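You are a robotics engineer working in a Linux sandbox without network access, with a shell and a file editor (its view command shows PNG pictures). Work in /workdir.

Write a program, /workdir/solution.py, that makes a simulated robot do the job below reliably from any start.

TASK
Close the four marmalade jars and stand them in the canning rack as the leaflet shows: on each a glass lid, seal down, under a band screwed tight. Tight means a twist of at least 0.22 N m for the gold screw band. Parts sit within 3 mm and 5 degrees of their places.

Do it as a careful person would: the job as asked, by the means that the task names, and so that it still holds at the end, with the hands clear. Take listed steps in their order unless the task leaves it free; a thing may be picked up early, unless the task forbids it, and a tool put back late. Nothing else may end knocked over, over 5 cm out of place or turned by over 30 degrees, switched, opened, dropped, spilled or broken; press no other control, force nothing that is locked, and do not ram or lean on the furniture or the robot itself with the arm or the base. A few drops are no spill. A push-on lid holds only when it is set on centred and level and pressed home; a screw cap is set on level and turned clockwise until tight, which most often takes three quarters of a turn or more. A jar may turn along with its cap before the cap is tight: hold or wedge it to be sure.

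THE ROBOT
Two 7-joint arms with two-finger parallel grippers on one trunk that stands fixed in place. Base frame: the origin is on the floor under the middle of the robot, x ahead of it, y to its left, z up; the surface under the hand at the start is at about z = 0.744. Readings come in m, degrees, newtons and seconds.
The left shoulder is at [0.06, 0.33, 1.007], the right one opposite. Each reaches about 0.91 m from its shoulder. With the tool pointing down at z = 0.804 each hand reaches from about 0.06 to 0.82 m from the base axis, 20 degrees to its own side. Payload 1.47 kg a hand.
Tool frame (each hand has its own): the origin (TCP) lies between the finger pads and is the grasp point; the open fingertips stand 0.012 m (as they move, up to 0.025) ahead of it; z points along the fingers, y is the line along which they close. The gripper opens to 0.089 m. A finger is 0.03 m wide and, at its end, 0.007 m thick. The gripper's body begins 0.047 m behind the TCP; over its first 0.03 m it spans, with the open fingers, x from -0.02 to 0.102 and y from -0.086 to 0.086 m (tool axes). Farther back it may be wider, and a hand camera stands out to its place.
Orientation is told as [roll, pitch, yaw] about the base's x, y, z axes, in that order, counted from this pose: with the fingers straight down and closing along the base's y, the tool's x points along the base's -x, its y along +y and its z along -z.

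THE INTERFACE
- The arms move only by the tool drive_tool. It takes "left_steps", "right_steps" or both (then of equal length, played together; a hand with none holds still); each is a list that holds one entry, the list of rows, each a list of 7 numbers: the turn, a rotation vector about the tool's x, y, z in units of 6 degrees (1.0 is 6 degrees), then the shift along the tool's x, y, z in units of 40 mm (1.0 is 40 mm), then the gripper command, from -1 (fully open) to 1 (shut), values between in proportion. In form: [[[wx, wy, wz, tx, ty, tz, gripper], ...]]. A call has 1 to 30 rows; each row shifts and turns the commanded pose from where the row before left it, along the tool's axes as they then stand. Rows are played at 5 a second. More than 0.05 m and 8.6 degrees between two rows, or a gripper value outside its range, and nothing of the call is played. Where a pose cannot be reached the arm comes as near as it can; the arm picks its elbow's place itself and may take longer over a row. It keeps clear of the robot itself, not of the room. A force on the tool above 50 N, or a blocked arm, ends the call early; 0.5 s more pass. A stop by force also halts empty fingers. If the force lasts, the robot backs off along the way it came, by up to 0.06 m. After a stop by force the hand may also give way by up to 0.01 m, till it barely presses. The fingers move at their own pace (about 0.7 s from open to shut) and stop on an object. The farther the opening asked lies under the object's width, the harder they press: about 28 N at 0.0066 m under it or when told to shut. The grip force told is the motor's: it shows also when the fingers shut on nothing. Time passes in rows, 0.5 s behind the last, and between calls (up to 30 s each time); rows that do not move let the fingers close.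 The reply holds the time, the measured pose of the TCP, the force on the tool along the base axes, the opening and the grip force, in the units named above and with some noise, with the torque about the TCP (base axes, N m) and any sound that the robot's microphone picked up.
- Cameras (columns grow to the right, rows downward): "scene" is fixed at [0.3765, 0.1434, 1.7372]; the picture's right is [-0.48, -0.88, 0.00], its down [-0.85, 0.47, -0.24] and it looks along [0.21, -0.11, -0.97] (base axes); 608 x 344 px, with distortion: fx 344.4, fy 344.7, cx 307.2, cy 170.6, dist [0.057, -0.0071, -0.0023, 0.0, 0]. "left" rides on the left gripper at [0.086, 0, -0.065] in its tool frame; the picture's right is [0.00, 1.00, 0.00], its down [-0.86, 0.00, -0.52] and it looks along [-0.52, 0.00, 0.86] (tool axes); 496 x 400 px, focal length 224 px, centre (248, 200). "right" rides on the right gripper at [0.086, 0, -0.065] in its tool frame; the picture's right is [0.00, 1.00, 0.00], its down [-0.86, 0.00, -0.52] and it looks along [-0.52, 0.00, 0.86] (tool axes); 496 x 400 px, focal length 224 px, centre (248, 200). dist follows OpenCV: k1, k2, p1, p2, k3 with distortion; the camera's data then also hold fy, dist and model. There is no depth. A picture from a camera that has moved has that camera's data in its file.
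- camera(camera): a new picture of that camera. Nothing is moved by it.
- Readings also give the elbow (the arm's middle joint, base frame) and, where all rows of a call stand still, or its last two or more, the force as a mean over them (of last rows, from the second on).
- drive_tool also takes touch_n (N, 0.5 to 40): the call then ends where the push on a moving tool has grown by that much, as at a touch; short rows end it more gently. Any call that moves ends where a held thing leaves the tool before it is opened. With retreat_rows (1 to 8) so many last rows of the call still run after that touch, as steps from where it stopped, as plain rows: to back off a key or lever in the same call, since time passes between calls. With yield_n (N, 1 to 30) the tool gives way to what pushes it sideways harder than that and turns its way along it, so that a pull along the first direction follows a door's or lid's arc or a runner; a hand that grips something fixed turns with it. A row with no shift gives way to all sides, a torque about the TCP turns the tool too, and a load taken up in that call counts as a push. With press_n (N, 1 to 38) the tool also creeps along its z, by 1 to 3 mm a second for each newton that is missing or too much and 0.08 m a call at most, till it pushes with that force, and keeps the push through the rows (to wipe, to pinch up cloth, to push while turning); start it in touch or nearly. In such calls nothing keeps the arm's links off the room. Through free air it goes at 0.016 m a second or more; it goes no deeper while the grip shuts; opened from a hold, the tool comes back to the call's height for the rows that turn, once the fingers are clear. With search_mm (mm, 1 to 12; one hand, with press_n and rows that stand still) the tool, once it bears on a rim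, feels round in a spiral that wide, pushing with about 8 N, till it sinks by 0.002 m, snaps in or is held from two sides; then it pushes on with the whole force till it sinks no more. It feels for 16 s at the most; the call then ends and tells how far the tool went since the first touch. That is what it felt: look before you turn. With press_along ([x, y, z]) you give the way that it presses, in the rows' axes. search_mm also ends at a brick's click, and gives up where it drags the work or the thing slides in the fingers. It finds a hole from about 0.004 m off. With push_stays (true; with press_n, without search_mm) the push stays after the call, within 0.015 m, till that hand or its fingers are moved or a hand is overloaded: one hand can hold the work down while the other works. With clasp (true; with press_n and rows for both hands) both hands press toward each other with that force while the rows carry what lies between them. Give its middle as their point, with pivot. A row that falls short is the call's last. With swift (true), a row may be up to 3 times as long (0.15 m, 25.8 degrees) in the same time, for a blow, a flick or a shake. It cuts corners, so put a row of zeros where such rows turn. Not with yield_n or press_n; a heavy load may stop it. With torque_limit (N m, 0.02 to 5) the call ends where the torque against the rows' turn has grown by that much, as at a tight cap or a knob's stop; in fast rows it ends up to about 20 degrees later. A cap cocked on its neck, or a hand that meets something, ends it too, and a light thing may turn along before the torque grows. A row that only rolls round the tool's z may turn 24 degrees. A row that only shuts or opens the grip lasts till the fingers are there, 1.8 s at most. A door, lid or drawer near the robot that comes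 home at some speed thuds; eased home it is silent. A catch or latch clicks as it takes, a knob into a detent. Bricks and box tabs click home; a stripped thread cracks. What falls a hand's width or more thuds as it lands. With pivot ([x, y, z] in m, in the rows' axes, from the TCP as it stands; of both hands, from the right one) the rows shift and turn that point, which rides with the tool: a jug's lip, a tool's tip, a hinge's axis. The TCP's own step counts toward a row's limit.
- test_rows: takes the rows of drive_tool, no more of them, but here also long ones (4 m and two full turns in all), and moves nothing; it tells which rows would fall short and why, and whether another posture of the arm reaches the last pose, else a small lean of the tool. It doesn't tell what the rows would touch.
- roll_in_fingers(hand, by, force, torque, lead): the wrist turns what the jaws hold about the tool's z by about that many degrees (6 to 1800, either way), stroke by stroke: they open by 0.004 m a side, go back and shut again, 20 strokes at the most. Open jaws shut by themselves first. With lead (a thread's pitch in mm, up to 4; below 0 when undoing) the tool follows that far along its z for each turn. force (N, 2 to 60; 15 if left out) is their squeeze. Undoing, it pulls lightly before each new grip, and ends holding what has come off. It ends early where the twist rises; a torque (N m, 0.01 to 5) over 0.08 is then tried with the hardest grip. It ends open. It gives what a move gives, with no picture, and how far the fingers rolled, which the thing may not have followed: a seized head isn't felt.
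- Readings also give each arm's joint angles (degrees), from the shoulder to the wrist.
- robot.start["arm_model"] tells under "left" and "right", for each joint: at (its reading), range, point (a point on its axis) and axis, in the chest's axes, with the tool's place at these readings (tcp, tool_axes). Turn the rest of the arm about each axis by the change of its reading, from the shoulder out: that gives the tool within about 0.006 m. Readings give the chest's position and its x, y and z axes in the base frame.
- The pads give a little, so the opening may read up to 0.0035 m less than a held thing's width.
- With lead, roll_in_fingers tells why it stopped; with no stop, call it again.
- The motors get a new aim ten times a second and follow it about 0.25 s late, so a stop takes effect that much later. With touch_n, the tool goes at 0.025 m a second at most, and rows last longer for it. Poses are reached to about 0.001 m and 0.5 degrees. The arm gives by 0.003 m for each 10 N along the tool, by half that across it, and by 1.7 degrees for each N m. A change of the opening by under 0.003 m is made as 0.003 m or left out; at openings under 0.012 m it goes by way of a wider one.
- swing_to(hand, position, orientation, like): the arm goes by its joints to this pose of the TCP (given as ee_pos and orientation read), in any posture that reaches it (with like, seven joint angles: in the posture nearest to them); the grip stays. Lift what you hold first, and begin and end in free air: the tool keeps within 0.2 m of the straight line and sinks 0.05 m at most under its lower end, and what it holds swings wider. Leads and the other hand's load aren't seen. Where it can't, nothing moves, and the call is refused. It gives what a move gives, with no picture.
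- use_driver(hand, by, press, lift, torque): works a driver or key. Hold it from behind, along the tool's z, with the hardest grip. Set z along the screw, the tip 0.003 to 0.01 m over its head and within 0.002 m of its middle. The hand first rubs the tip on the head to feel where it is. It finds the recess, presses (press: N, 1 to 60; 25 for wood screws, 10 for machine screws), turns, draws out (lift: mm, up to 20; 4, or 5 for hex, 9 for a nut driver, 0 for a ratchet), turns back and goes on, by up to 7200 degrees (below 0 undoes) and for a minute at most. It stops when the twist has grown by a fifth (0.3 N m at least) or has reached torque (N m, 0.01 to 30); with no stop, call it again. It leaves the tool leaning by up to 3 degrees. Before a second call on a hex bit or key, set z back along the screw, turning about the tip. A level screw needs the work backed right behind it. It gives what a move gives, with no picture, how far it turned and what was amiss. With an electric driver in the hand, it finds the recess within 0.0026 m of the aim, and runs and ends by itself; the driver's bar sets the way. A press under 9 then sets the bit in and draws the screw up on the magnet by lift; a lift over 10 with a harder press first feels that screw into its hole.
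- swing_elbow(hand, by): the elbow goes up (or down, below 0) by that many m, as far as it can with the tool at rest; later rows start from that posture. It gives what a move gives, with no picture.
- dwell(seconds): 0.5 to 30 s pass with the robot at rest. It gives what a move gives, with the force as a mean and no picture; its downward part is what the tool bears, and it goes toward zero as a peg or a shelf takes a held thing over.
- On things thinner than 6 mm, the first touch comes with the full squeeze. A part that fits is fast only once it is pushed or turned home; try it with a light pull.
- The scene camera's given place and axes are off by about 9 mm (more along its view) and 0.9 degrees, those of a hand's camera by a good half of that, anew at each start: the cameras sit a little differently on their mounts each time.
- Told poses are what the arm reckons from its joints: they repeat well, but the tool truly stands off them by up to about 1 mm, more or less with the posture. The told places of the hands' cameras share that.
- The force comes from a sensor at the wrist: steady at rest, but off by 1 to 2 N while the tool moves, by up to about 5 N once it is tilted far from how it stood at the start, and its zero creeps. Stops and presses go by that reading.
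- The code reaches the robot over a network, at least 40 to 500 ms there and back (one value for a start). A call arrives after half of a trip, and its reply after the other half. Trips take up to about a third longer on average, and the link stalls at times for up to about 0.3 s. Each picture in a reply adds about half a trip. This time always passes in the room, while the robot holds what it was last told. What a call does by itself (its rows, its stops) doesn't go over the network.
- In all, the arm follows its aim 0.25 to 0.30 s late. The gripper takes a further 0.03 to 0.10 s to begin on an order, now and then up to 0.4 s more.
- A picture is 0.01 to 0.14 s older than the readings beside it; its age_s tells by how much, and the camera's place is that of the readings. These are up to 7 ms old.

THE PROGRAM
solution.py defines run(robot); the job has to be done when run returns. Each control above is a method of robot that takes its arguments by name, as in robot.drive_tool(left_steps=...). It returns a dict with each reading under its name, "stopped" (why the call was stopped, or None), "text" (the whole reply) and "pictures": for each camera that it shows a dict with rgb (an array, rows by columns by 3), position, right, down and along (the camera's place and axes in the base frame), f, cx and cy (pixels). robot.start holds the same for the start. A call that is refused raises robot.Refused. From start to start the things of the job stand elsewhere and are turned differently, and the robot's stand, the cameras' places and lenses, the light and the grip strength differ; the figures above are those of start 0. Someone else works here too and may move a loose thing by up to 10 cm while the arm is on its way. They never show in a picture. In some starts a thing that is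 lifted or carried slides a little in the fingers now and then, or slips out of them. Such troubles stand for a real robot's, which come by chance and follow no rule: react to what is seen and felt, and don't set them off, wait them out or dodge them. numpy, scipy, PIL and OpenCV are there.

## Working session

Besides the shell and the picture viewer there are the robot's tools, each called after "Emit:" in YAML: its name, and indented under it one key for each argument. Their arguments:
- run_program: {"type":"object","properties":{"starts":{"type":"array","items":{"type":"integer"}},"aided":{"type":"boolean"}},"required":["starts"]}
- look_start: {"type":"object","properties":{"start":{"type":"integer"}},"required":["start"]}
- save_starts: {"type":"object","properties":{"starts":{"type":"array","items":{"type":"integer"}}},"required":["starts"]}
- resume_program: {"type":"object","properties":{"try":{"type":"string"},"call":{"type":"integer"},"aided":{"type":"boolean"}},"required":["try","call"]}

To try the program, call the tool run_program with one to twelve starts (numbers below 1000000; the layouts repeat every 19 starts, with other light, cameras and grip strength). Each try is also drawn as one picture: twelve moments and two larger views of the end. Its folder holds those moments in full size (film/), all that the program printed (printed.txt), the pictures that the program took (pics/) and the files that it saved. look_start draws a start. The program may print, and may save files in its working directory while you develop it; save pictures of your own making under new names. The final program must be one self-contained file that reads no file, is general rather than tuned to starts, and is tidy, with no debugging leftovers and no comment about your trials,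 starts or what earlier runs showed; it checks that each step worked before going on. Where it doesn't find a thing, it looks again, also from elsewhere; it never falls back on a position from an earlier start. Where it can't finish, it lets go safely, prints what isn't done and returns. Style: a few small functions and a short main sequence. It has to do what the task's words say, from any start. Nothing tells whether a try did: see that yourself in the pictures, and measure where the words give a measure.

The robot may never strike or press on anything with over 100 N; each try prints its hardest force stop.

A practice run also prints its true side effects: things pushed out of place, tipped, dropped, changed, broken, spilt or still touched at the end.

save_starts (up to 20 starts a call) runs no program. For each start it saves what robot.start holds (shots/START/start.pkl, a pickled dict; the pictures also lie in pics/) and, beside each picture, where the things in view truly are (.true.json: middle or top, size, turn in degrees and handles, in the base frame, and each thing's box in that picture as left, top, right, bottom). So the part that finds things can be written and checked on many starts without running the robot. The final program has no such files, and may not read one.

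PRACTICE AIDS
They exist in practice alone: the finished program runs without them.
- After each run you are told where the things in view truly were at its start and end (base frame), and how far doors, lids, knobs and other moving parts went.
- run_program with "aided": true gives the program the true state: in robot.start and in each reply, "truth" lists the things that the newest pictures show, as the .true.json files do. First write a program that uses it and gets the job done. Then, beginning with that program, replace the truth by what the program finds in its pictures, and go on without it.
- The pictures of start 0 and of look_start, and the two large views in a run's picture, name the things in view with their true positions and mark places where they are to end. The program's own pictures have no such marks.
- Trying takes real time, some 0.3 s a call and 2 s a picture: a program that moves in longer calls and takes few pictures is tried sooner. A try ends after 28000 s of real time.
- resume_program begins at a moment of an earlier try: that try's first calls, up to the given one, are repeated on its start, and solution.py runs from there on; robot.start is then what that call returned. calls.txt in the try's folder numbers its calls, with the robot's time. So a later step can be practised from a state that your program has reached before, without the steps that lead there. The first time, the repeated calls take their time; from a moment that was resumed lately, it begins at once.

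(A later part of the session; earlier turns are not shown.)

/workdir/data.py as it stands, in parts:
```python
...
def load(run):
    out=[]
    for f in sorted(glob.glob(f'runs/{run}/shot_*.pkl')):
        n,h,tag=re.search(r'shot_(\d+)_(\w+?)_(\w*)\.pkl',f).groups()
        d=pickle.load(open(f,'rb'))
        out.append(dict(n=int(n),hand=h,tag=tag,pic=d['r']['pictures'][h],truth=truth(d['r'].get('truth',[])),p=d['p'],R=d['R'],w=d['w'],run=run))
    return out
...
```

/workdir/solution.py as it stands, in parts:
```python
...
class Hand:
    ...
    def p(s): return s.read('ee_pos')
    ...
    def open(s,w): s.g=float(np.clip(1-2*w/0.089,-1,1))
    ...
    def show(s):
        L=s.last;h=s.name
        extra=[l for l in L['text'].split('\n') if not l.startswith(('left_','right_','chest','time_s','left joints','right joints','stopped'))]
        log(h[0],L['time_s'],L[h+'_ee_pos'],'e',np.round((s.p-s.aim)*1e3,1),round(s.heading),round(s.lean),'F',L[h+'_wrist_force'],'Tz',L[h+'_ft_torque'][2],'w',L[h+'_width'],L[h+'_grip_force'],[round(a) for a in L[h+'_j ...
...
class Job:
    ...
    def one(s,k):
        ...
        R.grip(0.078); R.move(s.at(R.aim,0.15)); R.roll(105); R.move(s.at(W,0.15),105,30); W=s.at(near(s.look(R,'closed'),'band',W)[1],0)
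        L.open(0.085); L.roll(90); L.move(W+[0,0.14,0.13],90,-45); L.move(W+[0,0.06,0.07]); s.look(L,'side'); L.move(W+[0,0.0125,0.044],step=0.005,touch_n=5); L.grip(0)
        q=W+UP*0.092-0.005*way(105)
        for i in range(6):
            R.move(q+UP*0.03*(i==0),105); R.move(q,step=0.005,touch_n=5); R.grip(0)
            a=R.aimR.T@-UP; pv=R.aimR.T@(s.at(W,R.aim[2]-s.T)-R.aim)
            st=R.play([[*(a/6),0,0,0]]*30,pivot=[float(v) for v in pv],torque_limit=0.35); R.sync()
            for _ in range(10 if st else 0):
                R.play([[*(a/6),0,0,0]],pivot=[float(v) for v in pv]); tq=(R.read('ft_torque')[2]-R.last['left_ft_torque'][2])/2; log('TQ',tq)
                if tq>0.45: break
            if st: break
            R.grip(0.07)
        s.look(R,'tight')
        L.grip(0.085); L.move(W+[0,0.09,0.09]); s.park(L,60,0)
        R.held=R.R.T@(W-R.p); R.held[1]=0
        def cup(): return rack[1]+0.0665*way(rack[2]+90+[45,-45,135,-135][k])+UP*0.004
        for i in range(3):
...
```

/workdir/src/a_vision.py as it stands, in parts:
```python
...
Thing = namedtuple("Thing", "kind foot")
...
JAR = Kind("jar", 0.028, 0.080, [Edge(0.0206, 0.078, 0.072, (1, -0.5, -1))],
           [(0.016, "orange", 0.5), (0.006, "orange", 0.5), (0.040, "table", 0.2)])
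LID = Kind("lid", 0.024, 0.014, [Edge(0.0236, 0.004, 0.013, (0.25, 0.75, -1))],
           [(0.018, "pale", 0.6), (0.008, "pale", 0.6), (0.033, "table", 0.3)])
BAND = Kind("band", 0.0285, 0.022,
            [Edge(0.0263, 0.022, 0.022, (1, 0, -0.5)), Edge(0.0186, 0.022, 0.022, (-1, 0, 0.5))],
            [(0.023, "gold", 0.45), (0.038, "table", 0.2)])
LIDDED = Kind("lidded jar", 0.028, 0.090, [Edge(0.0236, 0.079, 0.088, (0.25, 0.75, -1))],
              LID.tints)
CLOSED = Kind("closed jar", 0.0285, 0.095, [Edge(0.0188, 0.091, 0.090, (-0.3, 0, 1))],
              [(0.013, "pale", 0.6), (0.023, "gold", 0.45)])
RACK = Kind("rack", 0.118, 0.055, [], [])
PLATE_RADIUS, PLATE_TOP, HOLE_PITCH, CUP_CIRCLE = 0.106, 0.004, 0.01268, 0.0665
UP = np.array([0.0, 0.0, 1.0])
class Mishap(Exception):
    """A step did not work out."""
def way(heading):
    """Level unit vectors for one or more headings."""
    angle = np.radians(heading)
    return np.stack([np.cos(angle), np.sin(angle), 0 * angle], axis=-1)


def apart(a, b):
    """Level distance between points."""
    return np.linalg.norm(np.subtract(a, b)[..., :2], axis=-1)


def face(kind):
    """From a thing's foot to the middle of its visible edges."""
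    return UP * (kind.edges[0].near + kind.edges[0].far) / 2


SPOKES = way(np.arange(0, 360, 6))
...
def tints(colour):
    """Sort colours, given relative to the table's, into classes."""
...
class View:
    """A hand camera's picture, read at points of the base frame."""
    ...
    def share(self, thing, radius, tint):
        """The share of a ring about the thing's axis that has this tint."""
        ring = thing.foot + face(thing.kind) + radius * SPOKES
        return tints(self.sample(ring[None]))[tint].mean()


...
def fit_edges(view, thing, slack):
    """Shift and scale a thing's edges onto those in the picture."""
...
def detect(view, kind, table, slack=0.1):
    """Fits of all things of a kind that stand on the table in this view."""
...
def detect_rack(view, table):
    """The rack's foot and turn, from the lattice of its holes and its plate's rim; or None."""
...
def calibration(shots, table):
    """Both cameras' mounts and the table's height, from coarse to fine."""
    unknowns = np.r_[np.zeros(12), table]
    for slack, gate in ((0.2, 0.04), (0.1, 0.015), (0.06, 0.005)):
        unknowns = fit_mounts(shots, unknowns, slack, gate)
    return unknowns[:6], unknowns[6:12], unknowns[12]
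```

```bash
cd /workdir && cat > src/b_hand.py <<'E'


# ---------------------------------------------------------------- moving

def tool_axes(heading, lean):
    """Fingers down, the camera standing out toward the heading and raised by the lean."""
    return Rotation.from_euler("yz", [-lean, heading], degrees=True).as_matrix() * [1, -1, -1]


def fingertip(opening):
    """How far the fingertips stand ahead of the TCP."""
    return np.interp(opening, [0.03, 0.048, 0.057, 0.07, 0.089], [0.025, 0.023, 0.0216, 0.0186, 0.012])


def gripper_hull(opening):
    """Points on the fingers, the palm and the camera, in tool axes."""
    profile = ((0, 0), (0.008, 0), (0.013, 0.025), (0.032, 0.042), (0.045, 0.062))
    fingers = [(x, side * (opening / 2 + out), fingertip(opening) - back)
               for x, side, (out, back) in product((-0.015, 0, 0.015), (-1, 1), profile)]
    palm = product((-0.02, 0.02), np.linspace(-0.06, 0.06, 5), [-0.047])
    camera = product((0.06, 0.102), (-0.025, 0, 0.025), [-0.047])
    return np.array([*fingers, *palm, *camera])


class Hand:
    """One arm with its gripper and camera. Poses are a TCP position, a heading and a lean."""

    def __init__(self, robot, name):
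        self.robot, self.name, self.reply = robot, name, robot.start
        self.side = 1 if name == "left" else -1
        self.shoulder = np.array([0.06, 0.33 * self.side, 1.007])
        self.mount = np.zeros(6)
        self.opening = 0.089
        self.load = None  # the held thing, its foot in tool axes
        self.load_seen = None  # where the camera placed that foot when it was taken

    def read(self, key):
        return np.array(self.reply[f"{self.name}_{key}"])

    @property
    def position(self):
        return self.read("ee_pos")

    @property
    def axes(self):
        return Rotation.from_euler("xyz", self.read("orientation"), degrees=True).as_matrix() * [-1, 1, -1]

    @property
    def heading(self):
        """Counted within half a turn of the middle of the wrist's range."""
        middle = self.outward(self.position)
        heading = np.degrees(np.arctan2(self.axes[0, 1], -self.axes[1, 1]))
        return middle + (heading - middle + 180) % 360 - 180

    @property
    def lean(self):
        return np.degrees(np.arcsin(self.axes[2, 0]))

    @property
    def load_foot(self):
        return self.position + self.axes @ self.load.foot

    def outward(self, point):
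        """The heading from the shoulder to a point."""
        return np.degrees(np.arctan2(point[1] - self.shoulder[1], point[0] - self.shoulder[0]))

    def reaches(self, position, heading, lean):
        along = tool_axes(heading, lean)[:, 2]
        wrist = position - 0.247 * along - self.shoulder
        return np.hypot(wrist @ along, np.linalg.norm(np.cross(wrist, along)) - 0.076) < 0.638

    def grips(self, kind):
        return abs(self.read("width") - 2 * kind.radius) < 0.004

    def play(self, rows, **options):
        """Play rows of turn (degrees) and shift (metres); tell why they stopped, if they did."""
        scaled = np.c_[np.divide(rows, [6] * 3 + [0.04] * 3), [1 - self.opening / 0.0445] * len(rows)]
        for part in np.array_split(scaled, -(-len(rows) // 30)):
            self.reply = self.robot.drive_tool(**{f"{self.name}_steps": [part.tolist()]}, **options)
            if self.load and not self.grips(self.load.kind):
                kind, self.load = self.load.kind, None
                raise Mishap(f"the {kind.name} slipped out of the fingers")
            if self.reply["stopped"]:
                break
        return self.reply["stopped"]

    def move(self, position, heading=None, lean=None, step=0.045):
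        """Go straight to a pose, easing in and out."""
        start = np.array([self.heading, self.lean])
        turn = np.array([0 if goal is None else goal - now for goal, now in zip((heading, lean), start)])
        shift, axes, rows = position - self.position, self.axes, []
        count = int(max(np.linalg.norm(shift) / step, np.linalg.norm(turn) / 8.3))
        parts = np.r_[0.4, np.ones(count), 0.45, 0.15] / (count + 1)
        for part, done in zip(parts, np.cumsum(parts)):
            before, axes = axes, tool_axes(*(start + done * turn))
            rows.append([*Rotation.from_matrix(before.T @ axes).as_rotvec(degrees=True),
                         *(before.T @ shift * part)])
        if self.play(rows) or np.linalg.norm(position - self.position) > 0.015:
            raise Mishap(f"the {self.name} hand did not get where it was sent")

    def lower(self, position, gap, beyond=0.0):
        """Line up a gap above a position and feel down to it; tell how far above it that ends."""
        self.move(position + UP * (gap + 0.008))
        self.move(position + UP * gap)
        shift = position - UP * beyond - self.position
        count = int(np.linalg.norm(shift) / 0.003) + 1
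        self.play([[0, 0, 0, *(self.axes.T @ shift / count)]] * count, touch_n=4)
        return self.position[2] - position[2]

    def rise(self, z):
        if self.position[2] < z - 0.005:
            self.move(np.r_[self.position[:2], z], step=0.015 if self.load else 0.035)

    def twist(self, foot, degrees, **options):
        """Turn slowly clockwise about the upright through a point."""
        pivot = self.axes.T @ ((foot - self.position) * [1, 1, 0])
        return self.play([[*(self.axes.T @ -UP), 0, 0, 0]] * degrees, pivot=pivot.tolist(), **options)

    def set_fingers(self, opening):
        self.opening, self.load = opening, None
        self.play([[0] * 6])

    def grip(self, kind):
        self.set_fingers(0)
        if not self.grips(kind):
            raise Mishap(f"the fingers missed the {kind.name}")

    def release(self):
        self.set_fingers(max(self.opening, 0.07))

    def rest(self, table):
        """Go aside, into a posture that keeps the elbow in from the walls."""
        self.rise(table + 0.18)
        self.reply = self.robot.swing_to(
            hand=self.name, position=[0.5, 0.3 * self.side, float(table) + 0.2],
            orientation=[0, 0, 180], like=[40, 20, -35, 115, 15, 60, 0])

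    def picture(self):
        self.play([[0] * 6])
        return self.robot.camera(camera=self.name)["pictures"][self.name]

    def sight(self, view, thing):
        """Where, in tool axes, the size and place of its edges put a thing between the fingers."""
        fit = fit_edges(view, thing, 0.12)
        if fit.quality < 0.55:
            return None
        middle = view.eye + (fit.foot + face(thing.kind) - view.eye) / fit.scale
        return self.axes.T @ (middle - face(thing.kind) - self.position)

    def check_load(self, view):
        """Allow for the load having slid along the finger pads since it was taken."""
        seen = self.sight(view, Thing(self.load.kind, self.load_foot))
        if seen is not None and self.load_seen is not None:
            slide = (seen - self.load_seen) * [1, 0, 1]
            if np.linalg.norm(slide) > 0.0015:
                self.load, self.load_seen = Thing(self.load.kind, self.load.foot + slide), seen
E
cat > src/c_job.py <<'E'


# ---------------------------------------------------------------- the table and what is on it

HOVER = 0.135  # a TCP height at which the fingers clear everything on the table


class Bench:
    """Both hands and what their cameras have shown of the table."""

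    def __init__(self, robot):
        self.robot = robot
        self.hands = self.left, self.right = Hand(robot, "left"), Hand(robot, "right")
        self.table = 0.744
        self.things = []
        self.rack, self.cups = None, []
        self.jar = None  # the jar being closed

    def at(self, point, height):
        return np.array([point[0], point[1], self.table + height])

    def look(self, hand):
        """Take a picture and bring the list of things up to date; give the view and its finds."""
        view = View(hand.picture(), hand.mount)
        seen = [Thing(kind, fit.foot) for kind in (JAR, LID, BAND, LIDDED, CLOSED)
                for fit in detect(view, kind, self.table)]
        self.things = seen + [old for old in self.things if view.share(old, 0.02, "table") < 0.8
                              and all(apart(old.foot, new.foot) > 0.03 for new in seen)]
        return view, seen

    def look_down(self, hand, point, height):
        """Look straight down on a point, or as near to it as the arm reaches."""
        heading = hand.outward(point)
        position = self.at(point, height) - 0.04 * way(heading)
        while not hand.reaches(position, heading, 30):
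            position -= 0.01 * way(heading)
        hand.rise(self.table + HOVER)
        hand.move(position, heading, 30)
        return self.look(hand)

    def note_rack(self, view):
        """Update the rack's place from a view; tell whether it showed the rack."""
        found = detect_rack(view, self.table)
        if found:
            foot, turn = found
            self.rack = Thing(RACK, foot)
            self.cups = foot + UP * PLATE_TOP + CUP_CIRCLE * way(turn + np.array([45, -45, 135, -135]))
        return bool(found)

    def forget(self, thing):
        self.things = [other for other in self.things if apart(other.foot, thing.foot) > 0.02]

    def loose(self, kind):
        """The known things of a kind outside the rack."""
        return [t for t in self.things if t.kind is kind and apart(t.foot, self.rack.foot) > 0.09]

    def search(self, kind, count=1):
        """The loose things of a kind, after looking all round the table if too few are known."""
        for (x, y), hand in product(((0.48, 0.1), (0.72, 0.25), (0.5, 0.35), (0.34, 0.05),
                                     (0.62, 0.08), (0.8, 0.35)), self.hands):
            if len(self.loose(kind)) >= count:
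                break
            if not hand.load:
                self.make_room(hand)
                self.look_down(hand, (x, y * hand.side), 0.22)
        if len(self.loose(kind)) < count:
            raise Mishap(f"a {kind.name} is not to be seen")
        return self.loose(kind)

    def confirm(self, hand, thing):
        """Look at a thing where it is expected; give the view and the thing as it is now."""
        self.forget(thing)
        view, seen = self.look(hand)
        for new in seen:
            if new.kind is thing.kind and apart(new.foot, thing.foot) < 0.015:
                return view, new
        raise Mishap(f"the {thing.kind.name} is not where it was")

    def current_jar(self):
        """The jar being closed, wherever it has got to."""
        self.jar = min(self.search(self.jar.kind), key=lambda t: apart(t.foot, self.jar.foot))
        return self.jar

    def note_jar(self, kind, point):
        self.jar = Thing(kind, self.at(point, 0))
        self.forget(self.jar)
        self.things.append(self.jar)

    def clearance(self, points, but=None):
        """The least gap between points and the known things, each taken as a cylinder."""
        return min(np.maximum(apart(points, t.foot) - t.kind.radius,
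                              points[..., 2] - self.table - t.kind.height).min()
                   for t in [self.rack, *self.things] if not but or apart(t.foot, but.foot) > 0.02)

    def make_room(self, hand):
        """Send the other hand aside unless it is there."""
        other = self.right if hand is self.left else self.left
        if not other.load and apart(other.position, [0.5, 0.3 * other.side, 0]) > 0.02:
            other.rest(self.table)


# ---------------------------------------------------------------- picking and placing

def grasp_point(thing, heading, lean):
    """The TCP's place for taking a thing."""
    if thing.kind is JAR:
        return thing.foot + UP * 0.056 - 0.012 * tool_axes(heading, lean)[:, 2]
    if thing.kind is CLOSED:
        return thing.foot + UP * 0.0835 - 0.01 * tool_axes(heading, lean)[:, 2]
    tilt = np.radians(lean)
    height = fingertip(2 * thing.kind.radius) * np.cos(tilt) + 0.012 * np.sin(tilt) + 0.0055
    return thing.foot + UP * height - np.tan(tilt) * (height - 0.011) * way(heading)


def grasp_opening(kind):
    return 2 * kind.radius + (0.02 if kind is JAR else 0.014)


def plan_grasp(bench, hand, thing, heading=None):
    """The cheapest (cost, heading, lean) for a grasp: in reach, clear of the neighbours,
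    with little lean and near the heading wished for."""
    outward = hand.outward(thing.foot)
    wish = outward if heading is None else heading
    hull, options = gripper_hull(grasp_opening(thing.kind)), [(np.inf, 0, 0)]
    for lean in (0, 10, 20, 30) if thing.kind in (LID, BAND) else (30, 40, 50, 60):
        for heading in outward + (np.arange(-75, 76, 15) if lean else np.arange(-135, 136, 15)):
            point = grasp_point(thing, heading, lean)
            if hand.reaches(point, heading, lean) and hand.reaches(bench.at(point, HOVER), heading, lean):
                gap = bench.clearance(point + hull @ tool_axes(heading, lean).T, but=thing)
                options.append((3e4 * max(0.012 - gap, 0) + 6 * lean + abs(heading - wish), heading, lean))
    return min(options)


def pick(bench, hand, thing, heading=None):
    """Take hold of a thing on the table."""
    cost, heading, lean = plan_grasp(bench, hand, thing, heading)
    if np.isinf(cost):
        bench.forget(thing)
        raise Mishap(f"the {thing.kind.name} is out of reach")
    bench.make_room(hand)
    hand.opening = grasp_opening(thing.kind)
    hand.move(bench.at(grasp_point(thing, heading, lean), max(HOVER, thing.kind.height + 0.055)), heading, lean)
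    _, thing = bench.confirm(hand, thing)
    if hand.lower(grasp_point(thing, heading, lean), min(thing.kind.height, 0.045)) > 0.004:
        raise Mishap(f"the fingers met something on their way to the {thing.kind.name}")
    take(bench, hand, thing)


def take(bench, hand, thing):
    """Shut the fingers on a thing, once the camera shows it between them."""
    view = View(hand.picture(), hand.mount)
    radius, tint, _ = thing.kind.tints[0]
    if view.share(thing, radius, tint) < 0.5:
        raise Mishap(f"the {thing.kind.name} is not between the fingers")
    hand.grip(thing.kind)
    hand.load = Thing(thing.kind, hand.axes.T @ (thing.foot - hand.position) * [1, 0, 1])
    hand.load_seen = hand.sight(view, thing)
    bench.forget(thing)


def carry(bench, hand, goal, heading, lowest=0.02):
    """Carry the load until its foot is over a goal, as low as the things on the way allow."""
    start = hand.load_foot
    hull = np.vstack([(gripper_hull(2 * hand.load.kind.radius) - hand.load.foot) @ hand.axes.T,
                      hand.load.kind.radius * SPOKES])
    turns = Rotation.from_euler("z", np.linspace(0, heading - hand.heading, 25)[:, None], degrees=True)
    swept = hull @ turns.inv().as_matrix() + np.linspace(bench.at(start, 0), bench.at(goal, 0), 25)[:, None]
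    height = next((h for h in np.arange(lowest, 0.115, 0.005) if bench.clearance(swept + UP * h) > 0.014), 0.115)
    hand.move(hand.position + bench.at(start, height) - start, step=0.02)
    hand.move(bench.at(goal, height) - tool_axes(heading, hand.lean) @ hand.load.foot, heading, step=0.035)


def place(hand, foot, gap):
    """Bring the load over a place and feel it down; tell how far above the place it ends."""
    hand.move(hand.position + (foot - hand.load_foot) * [1, 1, 0], step=0.035)
    return hand.lower(hand.position + foot - hand.load_foot, gap, beyond=0.008)


def room_to_work(bench, foot, but=None):
    """The free space about a jar at this foot and about the left hand that holds it."""
    return bench.clearance(foot + np.outer([0, 0.06, 0.12], way(90)), but)


def move_to_work_spot(bench, hand, jar):
    """Take a jar to a free spot between the arms."""
    if not hand.load:
        pick(bench, hand, jar)
    spots = [bench.at((bench.rack.foot[0] - back, y), 0)
             for back, y in product((0.31, 0.33, 0.35, 0.37), np.arange(-0.06, 0.061, 0.02))]
    spot = max(spots, key=lambda p: min(room_to_work(bench, p), 0.065) + 0.1 * (p[0] - abs(p[1])))
    carry(bench, hand, spot, hand.outward(spot))
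    if place(hand, spot, 0.012) > 0.011:
        raise Mishap("the jar met something above the table")
    hand.set_fingers(0.08)
    bench.note_jar(jar.kind, spot)
    hand.rise(bench.table + HOVER)


def set_on_jar(bench, hand, kind, heading, seat, rim):
    """Fetch a lid or a band and lower it onto the jar: past the height at which it would
    catch on the rim, down to its seat."""
    jar = bench.current_jar()
    if not hand.load:
        pick(bench, hand, min(bench.search(kind), key=lambda t: plan_grasp(bench, hand, t, heading)[0]
                              + 300 * apart(t.foot, jar.foot)), heading)
    bench.make_room(hand)
    carry(bench, hand, jar.foot - 0.06 * way(heading), heading, lowest=0.105)
    view, bench.jar = bench.confirm(hand, jar)
    hand.check_load(view)
    if place(hand, bench.jar.foot + UP * seat, rim - seat + 0.006) > 0.7 * (rim - seat):
        hand.play([[0] * 6] * 3, press_n=4, search_mm=4, press_along=(hand.axes.T @ -UP).tolist())
    if hand.load_foot[2] - bench.table - seat > 0.7 * (rim - seat):
        raise Mishap(f"the {kind.name} caught on the rim")
    hand.release()


# ---------------------------------------------------------------- the steps of the job

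def calibrate(bench):
    """Find the table's height and how the hand cameras sit, from views all round."""
    shots = []
    for camera, hand in enumerate(bench.hands):
        bench.make_room(hand)
        hand.rest(bench.table)
        for x, y, height, turn, lean in ((0.68, 0.24, 0.24, 0, 30), (0.56, 0, 0.15, 0, 30),
                                         (0.52, 0.07, 0.17, -130, 0), (0.52, 0.07, 0.15, -45, 0),
                                         (0.52, 0.07, 0.17, 45, 0), (0.52, 0.07, 0.15, 130, 0)):
            position = bench.at((x, y * hand.side), height)
            hand.move(position, hand.outward(position) + turn * hand.side, lean)
            shots.append((camera, hand.picture()))
    bench.left.mount, bench.right.mount, bench.table = calibration(shots, bench.table)


def survey(bench):
    """Find the rack and all the parts."""
    for hand in reversed(bench.hands):
        bench.make_room(hand)
        for x, y in ((0.48, 0.1), (0.66, 0), (0.72, 0.25)):
            view, _ = bench.look_down(hand, (x, y * hand.side), 0.22)
            if not bench.rack:
                bench.note_rack(view)
    if not bench.rack:
        raise Mishap("the rack is not to be seen")
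    for kind in (JAR, LID, BAND):
        bench.search(kind, len(bench.cups))


def fetch_jar(bench):
    for hand in bench.hands:
        if hand.load:
            return move_to_work_spot(bench, hand, hand.load)
    jar = min(bench.search(JAR), key=lambda t: apart(t.foot, bench.rack.foot - 0.35 * way(0)))
    move_to_work_spot(bench, bench.left if jar.foot[1] > bench.rack.foot[1] else bench.right, jar)


def put_on_lid(bench):
    set_on_jar(bench, bench.left, LID, -90, seat=0.075, rim=0.080)
    bench.note_jar(LIDDED, bench.jar.foot)


def put_on_band(bench):
    set_on_jar(bench, bench.right, BAND, 110, seat=0.074, rim=0.087)
    bench.note_jar(CLOSED, bench.jar.foot)


def run_band_down(bench):
    """Spin the band down its thread until the jar turns along."""
    hand, jar = bench.right, bench.current_jar()
    heading = hand.outward(jar.foot) + 128
    if hand.position[2] > bench.table + 0.12:
        bench.make_room(hand)
        hand.move(bench.at(jar.foot, 0.17), heading, 0)
        _, jar = bench.confirm(hand, jar)
        hand.lower(jar.foot + UP * 0.099, 0.025)
    for _ in range(2):
        hand.move(jar.foot + UP * 0.099, heading, 0)
        hand.grip(CLOSED)
        hand.play([[0, 0, 16, 0, 0, 0]] * 16, press_n=6, torque_limit=0.2)
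        hand.release()
    hand.rise(bench.table + 0.15)


def hold_jar(bench):
    """Hold the jar's body with the left hand and its band with the right one."""
    left, right, jar = bench.left, bench.right, bench.current_jar()
    if right.load or room_to_work(bench, jar.foot, but=jar) < 0.035:
        move_to_work_spot(bench, right, jar)
        jar = bench.jar
    bench.make_room(right)
    right.opening, left.opening = 0.078, 0.085
    right.move(bench.at(jar.foot - 0.08 * way(105), 0.15), 105, 30)
    left.move(bench.at(jar.foot + 0.05 * way(90), 0.145), 90, -45)
    _, jar = bench.confirm(right, jar)
    body = jar.foot + 0.0125 * way(90) + UP * 0.044
    if left.lower(body, 0.075) > 0.004:
        raise Mishap("the fingers met something on their way to the jar")
    left.grip(JAR)
    _, bench.jar = bench.confirm(right, jar)
    band = grasp_point(bench.jar, 105, 30)
    right.move(bench.at(band, 0.14))
    if right.lower(band, 0.025) > 0.004:
        raise Mishap("the fingers met something on their way to the band")


def twist_on_band(bench):
    """The twist between the two hands in N m, as the mean of both wrists' readings."""
    reply = bench.right.reply
    return (reply["right_ft_torque"][2] - reply["left_ft_torque"][2]) / 2


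def tighten(bench):
    """Turn the band against the held jar until the twist is well over the 0.22 N m asked."""
    hold_jar(bench)
    hand, foot, unloaded = bench.right, bench.jar.foot, twist_on_band(bench)
    for _ in range(20):
        hand.grip(CLOSED)
        if hand.twist(foot, 30, torque_limit=0.35):
            for _ in range(10):
                hand.twist(foot, 1)
                if twist_on_band(bench) - unloaded > 0.45:
                    take(bench, hand, bench.jar)
                    bench.left.set_fingers(0.085)
                    bench.left.move(bench.at(foot + 0.06 * way(90), 0.13))
                    return
        hand.release()
        hand.move(grasp_point(bench.jar, 105, 30), 105, 30)
    raise Mishap("the band does not get tight")


def free_cups(bench):
    return [cup for cup in bench.cups if all(apart(cup, t.foot) > 0.03 for t in bench.things)]


def stand_in_rack(bench):
    """Stand the closed jar in the farthest free cup."""
    hand = bench.right
    bench.make_room(hand)
    if not hand.load:
        pick(bench, hand, bench.current_jar())
    cup = free_cups(bench)[0]
    heading = hand.outward(cup)
    carry(bench, hand, cup - 0.06 * way(heading), heading)
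    view, _ = bench.look(hand)
    hand.check_load(view)
    if not bench.note_rack(view) or apart(cup, free_cups(bench)[0]) > 0.015:
        raise Mishap("the rack is not where it was")
    cup = free_cups(bench)[0]
    if place(hand, cup, 0.034) > 0.006:
        raise Mishap("the jar caught on the cup")
    hand.release()
    bench.note_jar(CLOSED, cup)
    hand.rise(bench.table + 0.15)


def check_rack(bench):
    view, _ = bench.look_down(bench.right, bench.rack.foot - 0.04 * way(30), 0.22)
    bench.note_rack(view)
    tops = [fit.foot for fit in detect(view, CLOSED, bench.table + PLATE_TOP)]
    if not all(any(apart(cup, top) < 0.004 for top in tops) for cup in bench.cups):
        raise Mishap("not every cup shows a closed jar standing upright")


def back_off(bench):
    """Open the hands that carry nothing and lift both clear."""
    for hand in reversed(bench.hands):
        if not hand.load:
            hand.release()
        hand.rise(bench.table + 0.15)


def persist(bench, step):
    """Do a step, beginning it anew when something goes amiss."""
    for _ in range(5):
        try:
            return step(bench)
        except (Mishap, bench.robot.Refused) as trouble:
            print(f"{step.__name__}: {trouble}")
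            back_off(bench)
    raise Mishap(f"gave up on {step.__name__}")


def run(robot):
    bench, done = Bench(robot), 0
    try:
        persist(bench, calibrate)
        persist(bench, survey)
        while done < 4:
            for step in (fetch_jar, put_on_lid, put_on_band, run_band_down, tighten, stand_in_rack):
                persist(bench, step)
            done += 1
        persist(bench, check_rack)
        bench.right.rest(bench.table)
        print("All four jars are closed and stand in the rack.")
    except (Mishap, robot.Refused) as trouble:
        print(f"Not done: {trouble}; {done} of 4 jars are closed and in the rack.")
E
cat > src/z_spy.py <<'E'


import pickle, sys, time, traceback
def _log(*a):
    with open('log.txt','a') as f: __builtins__['print'](*a,file=f) if isinstance(__builtins__,dict) else __builtins__.print(*a,file=f)
import builtins
def print(*a): _log('PRINT',*a); builtins.print(*a)
def _where():
    n=[f.name for f in traceback.extract_stack()]
    return '.'.join(x for x in n[n.index('persist')+1 if 'persist' in n else -4:] if x not in('play','call','_where','picture','camera') and not x.startswith('_w'))
class _Spy:
    def __init__(s,r): s.r=r; s.start=r.start; s.Refused=r.Refused; s.n=0; s.last=r.start
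    def camera(s,camera):
        r=s.r.camera(camera=camera); s.n+=1; w=_where()
        R=Rotation.from_euler('xyz',s.last[camera+'_orientation'],degrees=True).as_matrix()*[-1,1,-1]; p=np.array(s.last[camera+'_ee_pos'])
        pickle.dump({'r':r,'p':p,'R':R,'w':s.last[camera+'_width']},open(f'shot_{s.n:03d}_{camera}_{w.replace("_","").replace(".","_")}.pkl','wb'))
        _log('LOOK',s.n,w,*[(t['name'][-4:],t['centre'],t['yaw'],t['tilt']) for t in r.get('truth',[]) if np.linalg.norm(t['centre'][:2]-p[:2])<0.085])
        return r
    def __getattr__(s,name):
        def call(**k):
            h=k.get('hand') or ('left' if 'left_steps' in k else 'right')
            L=s.last=getattr(s.r,name)(**k)
            extra=[l for l in L['text'].split('\n') if l and not l.startswith(('left_','right_','chest','time_s','left joints','right joints','stopped','stops so'))]
            _log(h[0],L['time_s'],_where(),L[h+'_ee_pos'],L[h+'_orientation'],'F',L[h+'_wrist_force'],'Tz',L['left_ft_torque'][2],L['right_ft_torque'][2],'w',L[h+'_width'],'ey',round(L[h+'_elbow'][1],2),[round(a) for a in L[h+'_joint angles']],(L['stopped'] or '')[:150].split('; the commanded')[0],extra or '')
            return L
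        return call
def _wrap(owner,name,show):
    f=getattr(owner,name) if not isinstance(owner,dict) else owner[name]
    def _w(*a,**k):
        o=f(*a,**k); _log(name.upper(),show(o,*a)); return o
    _w.__name__=name
    setattr(owner,name,_w) if not isinstance(owner,dict) else owner.__setitem__(name,_w)
_mm=lambda v: None if v is None else np.round(np.array(v)*1e3,1)
_wrap(globals(),'calibration',lambda o,*a:[_mm(x) for x in o])
_wrap(globals(),'place',lambda o,h,foot,*a:(h.load.kind.name,_mm(o),_mm(foot),_mm(h.load_foot-foot)))
_wrap(globals(),'twist_on_band',lambda o,*a:round(o,3))
_wrap(Hand,'sight',lambda o,h,v,t:(t.kind.name,_mm(o),h.load and _mm(h.load.foot),_mm(h.load_seen)))
_run=run
def run(robot):
    try: _run(_Spy(robot))
    except Exception: _log(traceback.format_exc()); raise
    finally: _log('CPU',time.process_time())
E
cat > mk <<'E'
#!/bin/sh
cd /workdir; cat src/a_vision.py src/b_hand.py src/c_job.py > solution.py
for f in "$@"; do cat src/$f.py >> solution.py; done
python3 -c "import solution"
E
chmod +x mk; ./mk z_spy; wc -l src/*
```

```text
  223 src/a_vision.py
  156 src/b_hand.py
  395 src/c_job.py
   42 src/z_spy.py
  816 total
```

Emit:
run_program:
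  starts: [15,3]
  aided: true

```text
start 15: the program crashed; ended at 806 s after 460 calls; force stops 0; side effects: yd band2 is still touched; picture: runs/012_start15/film.png
truly, at the start (base frame, m): canning rack middle [0.74, -0.055, 0.766], turned -88.0 degrees; marmalade jar middle [0.775, 0.22, 0.778], turned -98.0 degrees; glass jar lid middle [0.572, -0.033, 0.745], turned -105.0 degrees; marmalade jar middle [0.8, 0.127, 0.778], turned -93.0 degrees; glass jar lid middle [0.707, 0.111, 0.745], turned -74.0 degrees; marmalade jar middle [0.82, -0.226, 0.778], turned -71.0 degrees; glass jar lid middle [0.584, 0.148, 0.745], turned -103.0 degrees; marmalade jar middle [0.863, -0.36, 0.778], turned -44.0 degrees; glass jar lid middle [0.651, 0.232, 0.745], turned -85.0 degrees; gold screw band middle [0.569, -0.119, 0.749], turned -93.0 degrees; gold screw band middle [0.723, -0.236, 0.749], turned -92.0 degrees; gold screw band middle [0.603, -0.285, 0.749], turned -54.0 degrees; gold screw band middle [0.587, -0.198, 0.749], turned -85.0 degrees
truly, at the end (base frame, m): canning rack middle [0.74, -0.055, 0.766], turned -88.0 degrees; marmalade jar middle [0.696, -0.104, 0.782], turned 85.0 degrees; glass jar lid middle [0.695, -0.104, 0.824], turned 56.0 degrees; marmalade jar middle [0.787, -0.006, 0.782], turned 133.0 degrees; glass jar lid middle [0.693, -0.009, 0.824], turned 163.0 degrees; marmalade jar middle [0.692, -0.009, 0.782], turned -170.0 degrees; glass jar lid middle [0.787, -0.006, 0.824], turned 123.0 degrees; marmalade jar middle [0.431, 0.002, 0.778], turned -62.0 degrees; glass jar lid middle [0.432, 0.002, 0.82], turned -153.0 degrees; gold screw band middle [0.696, -0.104, 0.822], turned -18.0 degrees;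 gold screw band middle [0.431, 0.002, 0.818], turned 95.0 degrees; gold screw band middle [0.692, -0.009, 0.822], turned 75.0 degrees; gold screw band middle [0.787, -0.006, 0.822], turned 47.0 degrees
Traceback (most recent call last):
  File "solution.py", line 814, in run
    try: _run(_Spy(robot))
         ~~~~^^^^^^^^^^^^^
  File "solution.py", line 768, in run
    persist(bench, step)
    ~~~~~~~^^^^^^^^^^^^^
  File "solution.py", line 754, in persist
    return step(bench)
  File "solution.py", line 719, in stand_in_rack
    cup = free_cups(bench)[0]
          ~~~~~~~~~~~~~~~~^^^
IndexError: list index out of range

start 3: the program ran to its end; ended at 842 s after 490 calls; force stops 0; side effects: none; picture: runs/012_start3/film.png
truly, at the start (base frame, m): canning rack middle [0.683, -0.048, 0.76], turned -85.0 degrees; marmalade jar middle [0.779, 0.241, 0.772], turned -73.0 degrees; glass jar lid middle [0.516, -0.006, 0.739], turned -110.0 degrees; marmalade jar middle [0.691, 0.157, 0.772], turned -107.0 degrees; glass jar lid middle [0.566, 0.14, 0.739], turned -106.0 degrees; marmalade jar middle [0.699, -0.222, 0.772], turned -100.0 degrees; glass jar lid middle [0.401, -0.035, 0.739], turned -85.0 degrees; marmalade jar middle [0.712, -0.338, 0.772], turned -84.0 degrees; glass jar lid middle [0.599, 0.21, 0.739], turned -87.0 degrees; gold screw band middle [0.479, -0.086, 0.743], turned -81.0 degrees; gold screw band middle [0.577, -0.219, 0.743], turned -89.0 degrees; gold screw band middle [0.587, -0.3, 0.743], turned -111.0 degrees; gold screw band middle [0.473, -0.227, 0.743], turned -92.0 degrees
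truly, at the end (base frame, m): canning rack middle [0.683, -0.048, 0.76], turned -85.0 degrees; marmalade jar middle [0.641, -0.098, 0.776], turned 74.0 degrees; glass jar lid middle [0.641, -0.098, 0.818], turned 24.0 degrees; marmalade jar middle [0.735, -0.091, 0.776], turned 66.0 degrees; glass jar lid middle [0.734, -0.091, 0.818], turned 104.0 degrees; marmalade jar middle [0.726, 0.005, 0.776], turned 165.0 degrees; glass jar lid middle [0.726, 0.004, 0.818], turned 141.0 degrees; marmalade jar middle [0.633, -0.005, 0.776], turned -159.0 degrees; glass jar lid middle [0.634, -0.005, 0.818], turned 147.0 degrees; gold screw band middle [0.726, 0.005, 0.816], turned 53.0 degrees; gold screw band middle [0.633, -0.005, 0.816], turned 44.0 degrees; gold screw band middle [0.641, -0.098, 0.816], turned -16.0 degrees; gold screw band middle [0.735, -0.091, 0.816], turned 10.0 degrees
All four jars are closed and stand in the rack.
```

```bash
cd /workdir && for r in 012_start15 012_start3; do echo == $r; grep -E "^(PRINT|CALIB|PLACE|SIGHT|CPU)|leant|search|felt" runs/$r/log.txt | sed 's/array//g; s/np.float64//g; s/  */ /g' | cut -c1-170; grep '^l ' runs/$r/log.txt | awk '{for(i=1;i<=NF;i++) if($i=="ey" && $(i+1)>0.385) print $2,$3,$(i+1)}' | head -20 | tr '\n' ';'; done
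```

```text
== 012_start15
CALIBRATION [([-2.4, 4.8, -6.1, 1.1, -0.2, 1. ]), ([10. , -2.7, 15.6, 3.5, -3.9, 8. ]), (738.4)]
SIGHT ('jar', ([-27.6, 0. , 62.1]), ([-27.9, 0. , 62. ]), None)
PLACE ('jar', (0.1), ([430.9, 0. , 738.4]), ([ 0.6, -0.1, 0.1]))
SIGHT ('lid', ([ 0.2, 0.5, 27.8]), ([-0.3, 0. , 28.7]), ([-27.6, 0. , 62.1]))
SIGHT ('lid', ([ 0.5, 0.3, 27.5]), ([-0.3, 0. , 28.7]), ([ 0.2, 0.5, 27.8]))
PLACE ('lid', (-0.1), ([ 4.317e+02, -7.000e-01, 8.134e+02]), ([-0. , -0.3, -0.1]))
SIGHT ('band', ([-0.4, 0.2, 26.7]), ([ 0.1, 0. , 27.2]), None)
SIGHT ('band', ([-0.2, 0.3, 26.7]), ([ 0.1, 0. , 27.2]), ([-0.4, 0.2, 26.7]))
PLACE ('band', (-0.1), ([431.9, -1.4, 812.4]), ([-0.5, -0.1, -0.1]))
SIGHT ('closed jar', ([-41.9, 0.6, 82.2]), ([-41.5, 0. , 82.1]), ([-0.4, 0.2, 26.7]))
SIGHT ('closed jar', ([-41.2, -0.1, 82.1]), ([-41.5, 0. , 82.1]), ([-41.9, 0.6, 82.2]))
PLACE ('closed jar', (0.0), ([785.2, -6.4, 742.4]), ([1.1, 0. , 0. ]))
SIGHT ('jar', ([-28.3, -0. , 61.2]), ([-27.8, -0. , 61.3]), ([-41.9, 0.6, 82.2]))
PLACE ('jar', (0.3), ([429.7, 0. , 738.4]), ([ 0.1, -0. , 0.3]))
SIGHT ('lid', ([-0.3, 0.8, 28.6]), ([-0.6, 0. , 29.4]), ([ 0.2, 0.5, 27.8]))
SIGHT ('lid', ([ 0.5, -0.2, 27.9]), ([-0.6, 0. , 29.4]), ([-0.3, 0.8, 28.6]))
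PLACE ('lid', (-0.2), ([4.304e+02, 6.000e-01, 8.134e+02]), ([ 0.6, 0. , -0.2]))
SIGHT ('band', ([-1.4, 0.5, 27.2]), ([-0.2, 0. , 27.6]), ([-28.3, -0. , 61.2]))
SIGHT ('band', ([-0.9, 0.1, 26.9]), ([-0.2, 0. , 27.6]), ([-1.4, 0.5, 27.2]))
PLACE ('band', (-0.1), ([4.311e+02, 3.000e-01, 8.124e+02]), ([ 0.4, -0.4, -0.1]))
SIGHT ('closed jar', ([-41.8, 0.3, 82.2]), ([-41.9, 0. , 82.4]), ([-1.4, 0.5, 27.2]))
SIGHT ('closed jar', ([-41.6, 0.4, 82.4]), ([-41.9, 0. , 82.4]), ([-41.8, 0.3, 82.2]))
PLACE ('closed jar', (-0.0), ([691.1, -9.5, 742.4]), ([ 1.2, 0. , -0. ]))
SIGHT ('jar', ([-21.9, 0.3, 52.8]), ([-28. , 0. , 59.8]), ([-0.3, 0.8, 28.6]))
PLACE ('jar', (-0.1), ([429.5, 0. , 738.4]), ([ 0.7, -0. , -0.1]))
SIGHT ('lid', ([-0.2, 1.2, 27.8]), ([-0.1, 0. , 28.6]), ([-21.9, 0.3, 52.8]))
SIGHT ('lid', ([ 0.5, -0. , 27.5]), ([-0.1, 0. , 28.6]), ([-0.2, 1.2, 27.8]))
PLACE ('lid', (0.0), ([431.2, -1. , 813.4]), ([ 0.3, -0. , 0. ]))
SIGHT ('band', ([-0.5, -0.1, 27.5]), ([-0.3, -0. , 27.9]), ([-41.8, 0.3, 82.2]))
SIGHT ('band', ([-0.8, 0.3, 27.4]), ([-0.3, -0. , 27.9]), ([-0.5, -0.1, 27.5]))
PLACE ('band', (-0.2), ([431.8, -1.6, 812.4]), ([ 1.4, 0.3, -0.2]))
SIGHT ('closed jar', ([-41.4, -0.3, 82.4]), ([-41.6, 0. , 82.3]), ([-0.5, -0.1, 27.5]))
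SIGHT ('closed jar', ([-41.7, 0.5, 82.5]), ([-41.6, 0. , 82.3]), ([-41.4, -0.3, 82.4]))
PLACE ('closed jar', (-0.1), ([ 694.3, -103.2, 742.4]), ([ 1. , -0.4, -0.1]))
SIGHT ('jar', ([-28.6, -0.5, 61.1]), ([-28.1, -0. , 61.3]), ([-41.4, -0.3, 82.4]))
PLACE ('jar', (0.4), ([429.9, 0. , 738.4]), ([-0.8, 1.4, 0.4]))
SIGHT ('lid', ([-0. , 0.8, 27.9]), ([-0.3, 0. , 28.7]), ([-0.2, 1.2, 27.8]))
SIGHT ('lid', ([-0.2, 0.2, 28.1]), ([-0.3, 0. , 28.7]), ([-0. , 0.8, 27.9]))
PLACE ('lid', (-0.0), ([429.5, 2.3, 813.4]), ([ 0.3, -0.5, -0. ]))
SIGHT ('band', ([-0.4, 0.3, 26.3]), ([ 0.2, 0. , 27. ]), ([-28.6, -0.5, 61.1]))
SIGHT ('band', ([-0.5, -0. , 26.5]), ([ 0.2, 0. , 27. ]), ([-0.4, 0.3, 26.3]))
PLACE ('band', (-0.1), ([429.6, 1.7, 812.4]), ([ 0.5, 0.1, -0.1]))
SIGHT ('closed jar', ([-42.4, -0. , 82.3]), ([-42.1, 0. , 82.2]), ([-0.4, 0.3, 26.3]))
CPU 52.758215774
== 012_start3
CALIBRATION [([ -0.5, -0.3, 15.9, 6.3, 6.6, -10.2]), ([ 2.3, -0.3, -8.8, 2.8, -4.3, 6.2]), (733.0)]
SIGHT ('jar', ([-29.4, 0.1, 60.8]), ([-29.3, 0. , 60.4]), None)
PLACE ('jar', (-0.1), ([372.8, 60. , 733. ]), ([ 0.1, 0.4, -0.1]))
SIGHT ('lid', ([-1. , -0.6, 28.2]), ([-0.4, -0. , 28.4]), None)
SIGHT ('lid', ([-0.6, 0.4, 27.8]), ([-0.4, -0. , 28.4]), ([-1. , -0.6, 28.2]))
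PLACE ('lid', (0.1), ([373.3, 61.9, 808. ]), ([ 0.4, -0.3, 0.1]))
SIGHT ('band', ([ 0. , -0.3, 27.4]), ([ 0.3, -0. , 27.3]), ([-29.4, 0.1, 60.8]))
SIGHT ('band', ([-0. , 0.2, 27. ]), ([ 0.3, -0. , 27.3]), ([ 0. , -0.3, 27.4]))
PLACE ('band', (-0.2), ([373.8, 62.2, 807. ]), ([ 0.1, -0.6, -0.2]))
SIGHT ('closed jar', ([-41.8, 0.6, 82.1]), ([-42.1, 0. , 81.5]), ([ 0. , -0.3, 27.4]))
SIGHT ('closed jar', ([-41.3, 0.6, 81.4]), ([-42.1, 0. , 81.5]), ([-41.8, 0.6, 82.1]))
PLACE ('closed jar', (0.1), ([725.4, 3.2, 737. ]), ([0.1, 1.5, 0.1]))
SIGHT ('jar', ([-29.4, 0.1, 61.6]), ([-28.8, 0. , 60.9]), ([-1. , -0.6, 28.2]))
PLACE ('jar', (0.3), ([372.8, 0. , 733. ]), ([-0.5, 0.8, 0.3]))
SIGHT ('lid', ([ 0.4, -0.1, 28.9]), ([ 0.5, -0. , 29.2]), ([-29.4, 0.1, 61.6]))
SIGHT ('lid', ([ 1.1, 0.4, 28.4]), ([ 0.5, -0. , 29.2]), ([ 0.4, -0.1, 28.9]))
PLACE ('lid', (0.1), ([3.73e+02, 3.00e-01, 8.08e+02]), ([ 1. , -0.5, 0.1]))
SIGHT ('band', ([ 0. , -0.4, 27.2]), ([ 0.3, -0. , 27.2]), ([-41.8, 0.6, 82.1]))
SIGHT ('band', ([ 0.9, 0.2, 26.8]), ([ 0.3, -0. , 27.2]), ([ 0. , -0.4, 27.2]))
PLACE ('band', (-0.2), ([3.738e+02, 7.000e-01, 8.070e+02]), ([-0.4, -0.1, -0.2]))
SIGHT ('closed jar', ([-41. , -0. , 83.9]), ([-41.7, 0. , 82.9]), ([ 0. , -0.4, 27.2]))
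SIGHT ('closed jar', ([-40.6, 0.8, 83.4]), ([-41.7, 0. , 82.9]), ([-41. , -0. , 83.9]))
PLACE ('closed jar', (0.1), ([733.2, -90.8, 737. ]), ([ 0.9, -0.2, 0.1]))
SIGHT ('jar', ([-28.7, 0.7, 62. ]), ([-28.6, 0. , 61.6]), ([-41. , -0. , 83.9]))
PLACE ('jar', (0.2), ([372.5, 0. , 733. ]), ([ 0.7, -0.1, 0.2]))
SIGHT ('lid', ([-0.9, -0.4, 28.8]), ([-0.4, -0. , 29.2]), ([ 0.4, -0.1, 28.9]))
SIGHT ('lid', ([-0.5, 0.2, 28.4]), ([-0.4, -0. , 29.2]), ([-0.9, -0.4, 28.8]))
PLACE ('lid', (-0.1), ([373., 1., 808.]), ([ 0.2, -0.4, -0.1]))
SIGHT ('band', ([-0.2, 0.2, 27. ]), ([-0.1, 0. , 27.1]), ([-28.7, 0.7, 62. ]))
SIGHT ('band', ([-0.1, 0.4, 27.1]), ([-0.1, 0. , 27.1]), ([-0.2, 0.2, 27. ]))
PLACE ('band', (-0.6), ([373.6, 1.7, 807. ]), ([ 0.3, 0.1, -0.6]))
SIGHT ('closed jar', ([-40.9, 0.1, 82.6]), ([-41.5, 0. , 81.9]), ([-0.2, 0.2, 27. ]))
SIGHT ('closed jar', ([-40.5, 0.6, 82.1]), ([-41.5, 0. , 81.9]), ([-40.9, 0.1, 82.6]))
PLACE ('closed jar', (0.0), ([631.9, -5.2, 737. ]), ([ 0.7, -0.4, 0. ]))
SIGHT ('jar', ([-29.7, -0.1, 61.6]), ([-28.9, 0. , 60.8]), ([-0.9, -0.4, 28.8]))
PLACE ('jar', (0.2), ([372.9, 0. , 733. ]), ([ 0.1, -0.1, 0.2]))
SIGHT ('lid', ([ 0.1, 0.2, 28.2]), ([-0.1, -0. , 28.8]), ([-29.7, -0.1, 61.6]))
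SIGHT ('lid', ([ 0.6, 0.5, 27.9]), ([-0.1, -0. , 28.8]), ([ 0.1, 0.2, 28.2]))
PLACE ('lid', (0.1), ([ 3.739e+02, -6.000e-01, 8.080e+02]), ([ 0. , -0.1, 0.1]))
SIGHT ('band', ([-0.6, -0.9, 28.3]), ([-0.4, -0. , 28.3]), ([-40.9, 0.1, 82.6]))
SIGHT ('band', ([-0.1, 0.2, 28. ]), ([-0.4, -0. , 28.3]), ([-0.6, -0.9, 28.3]))
PLACE ('band', (0.0), ([ 3.746e+02, -3.000e-01, 8.070e+02]), ([ 0.1, -0.2, 0. ]))
SIGHT ('closed jar', ([-41.5, -0.2, 82.8]), ([-41.9, 0. , 82.5]), ([-0.6, -0.9, 28.3]))
SIGHT ('closed jar', ([-40.8, 0.6, 82.7]), ([-41.9, 0. , 82.5]), ([-41.5, -0.2, 82.8]))
PLACE ('closed jar', (-0.3), ([640.2, -99. , 737. ]), ([-0.2, 0.6, -0.3]))
PRINT All four jars are closed and stand in the rack.
CPU 61.195544199
```

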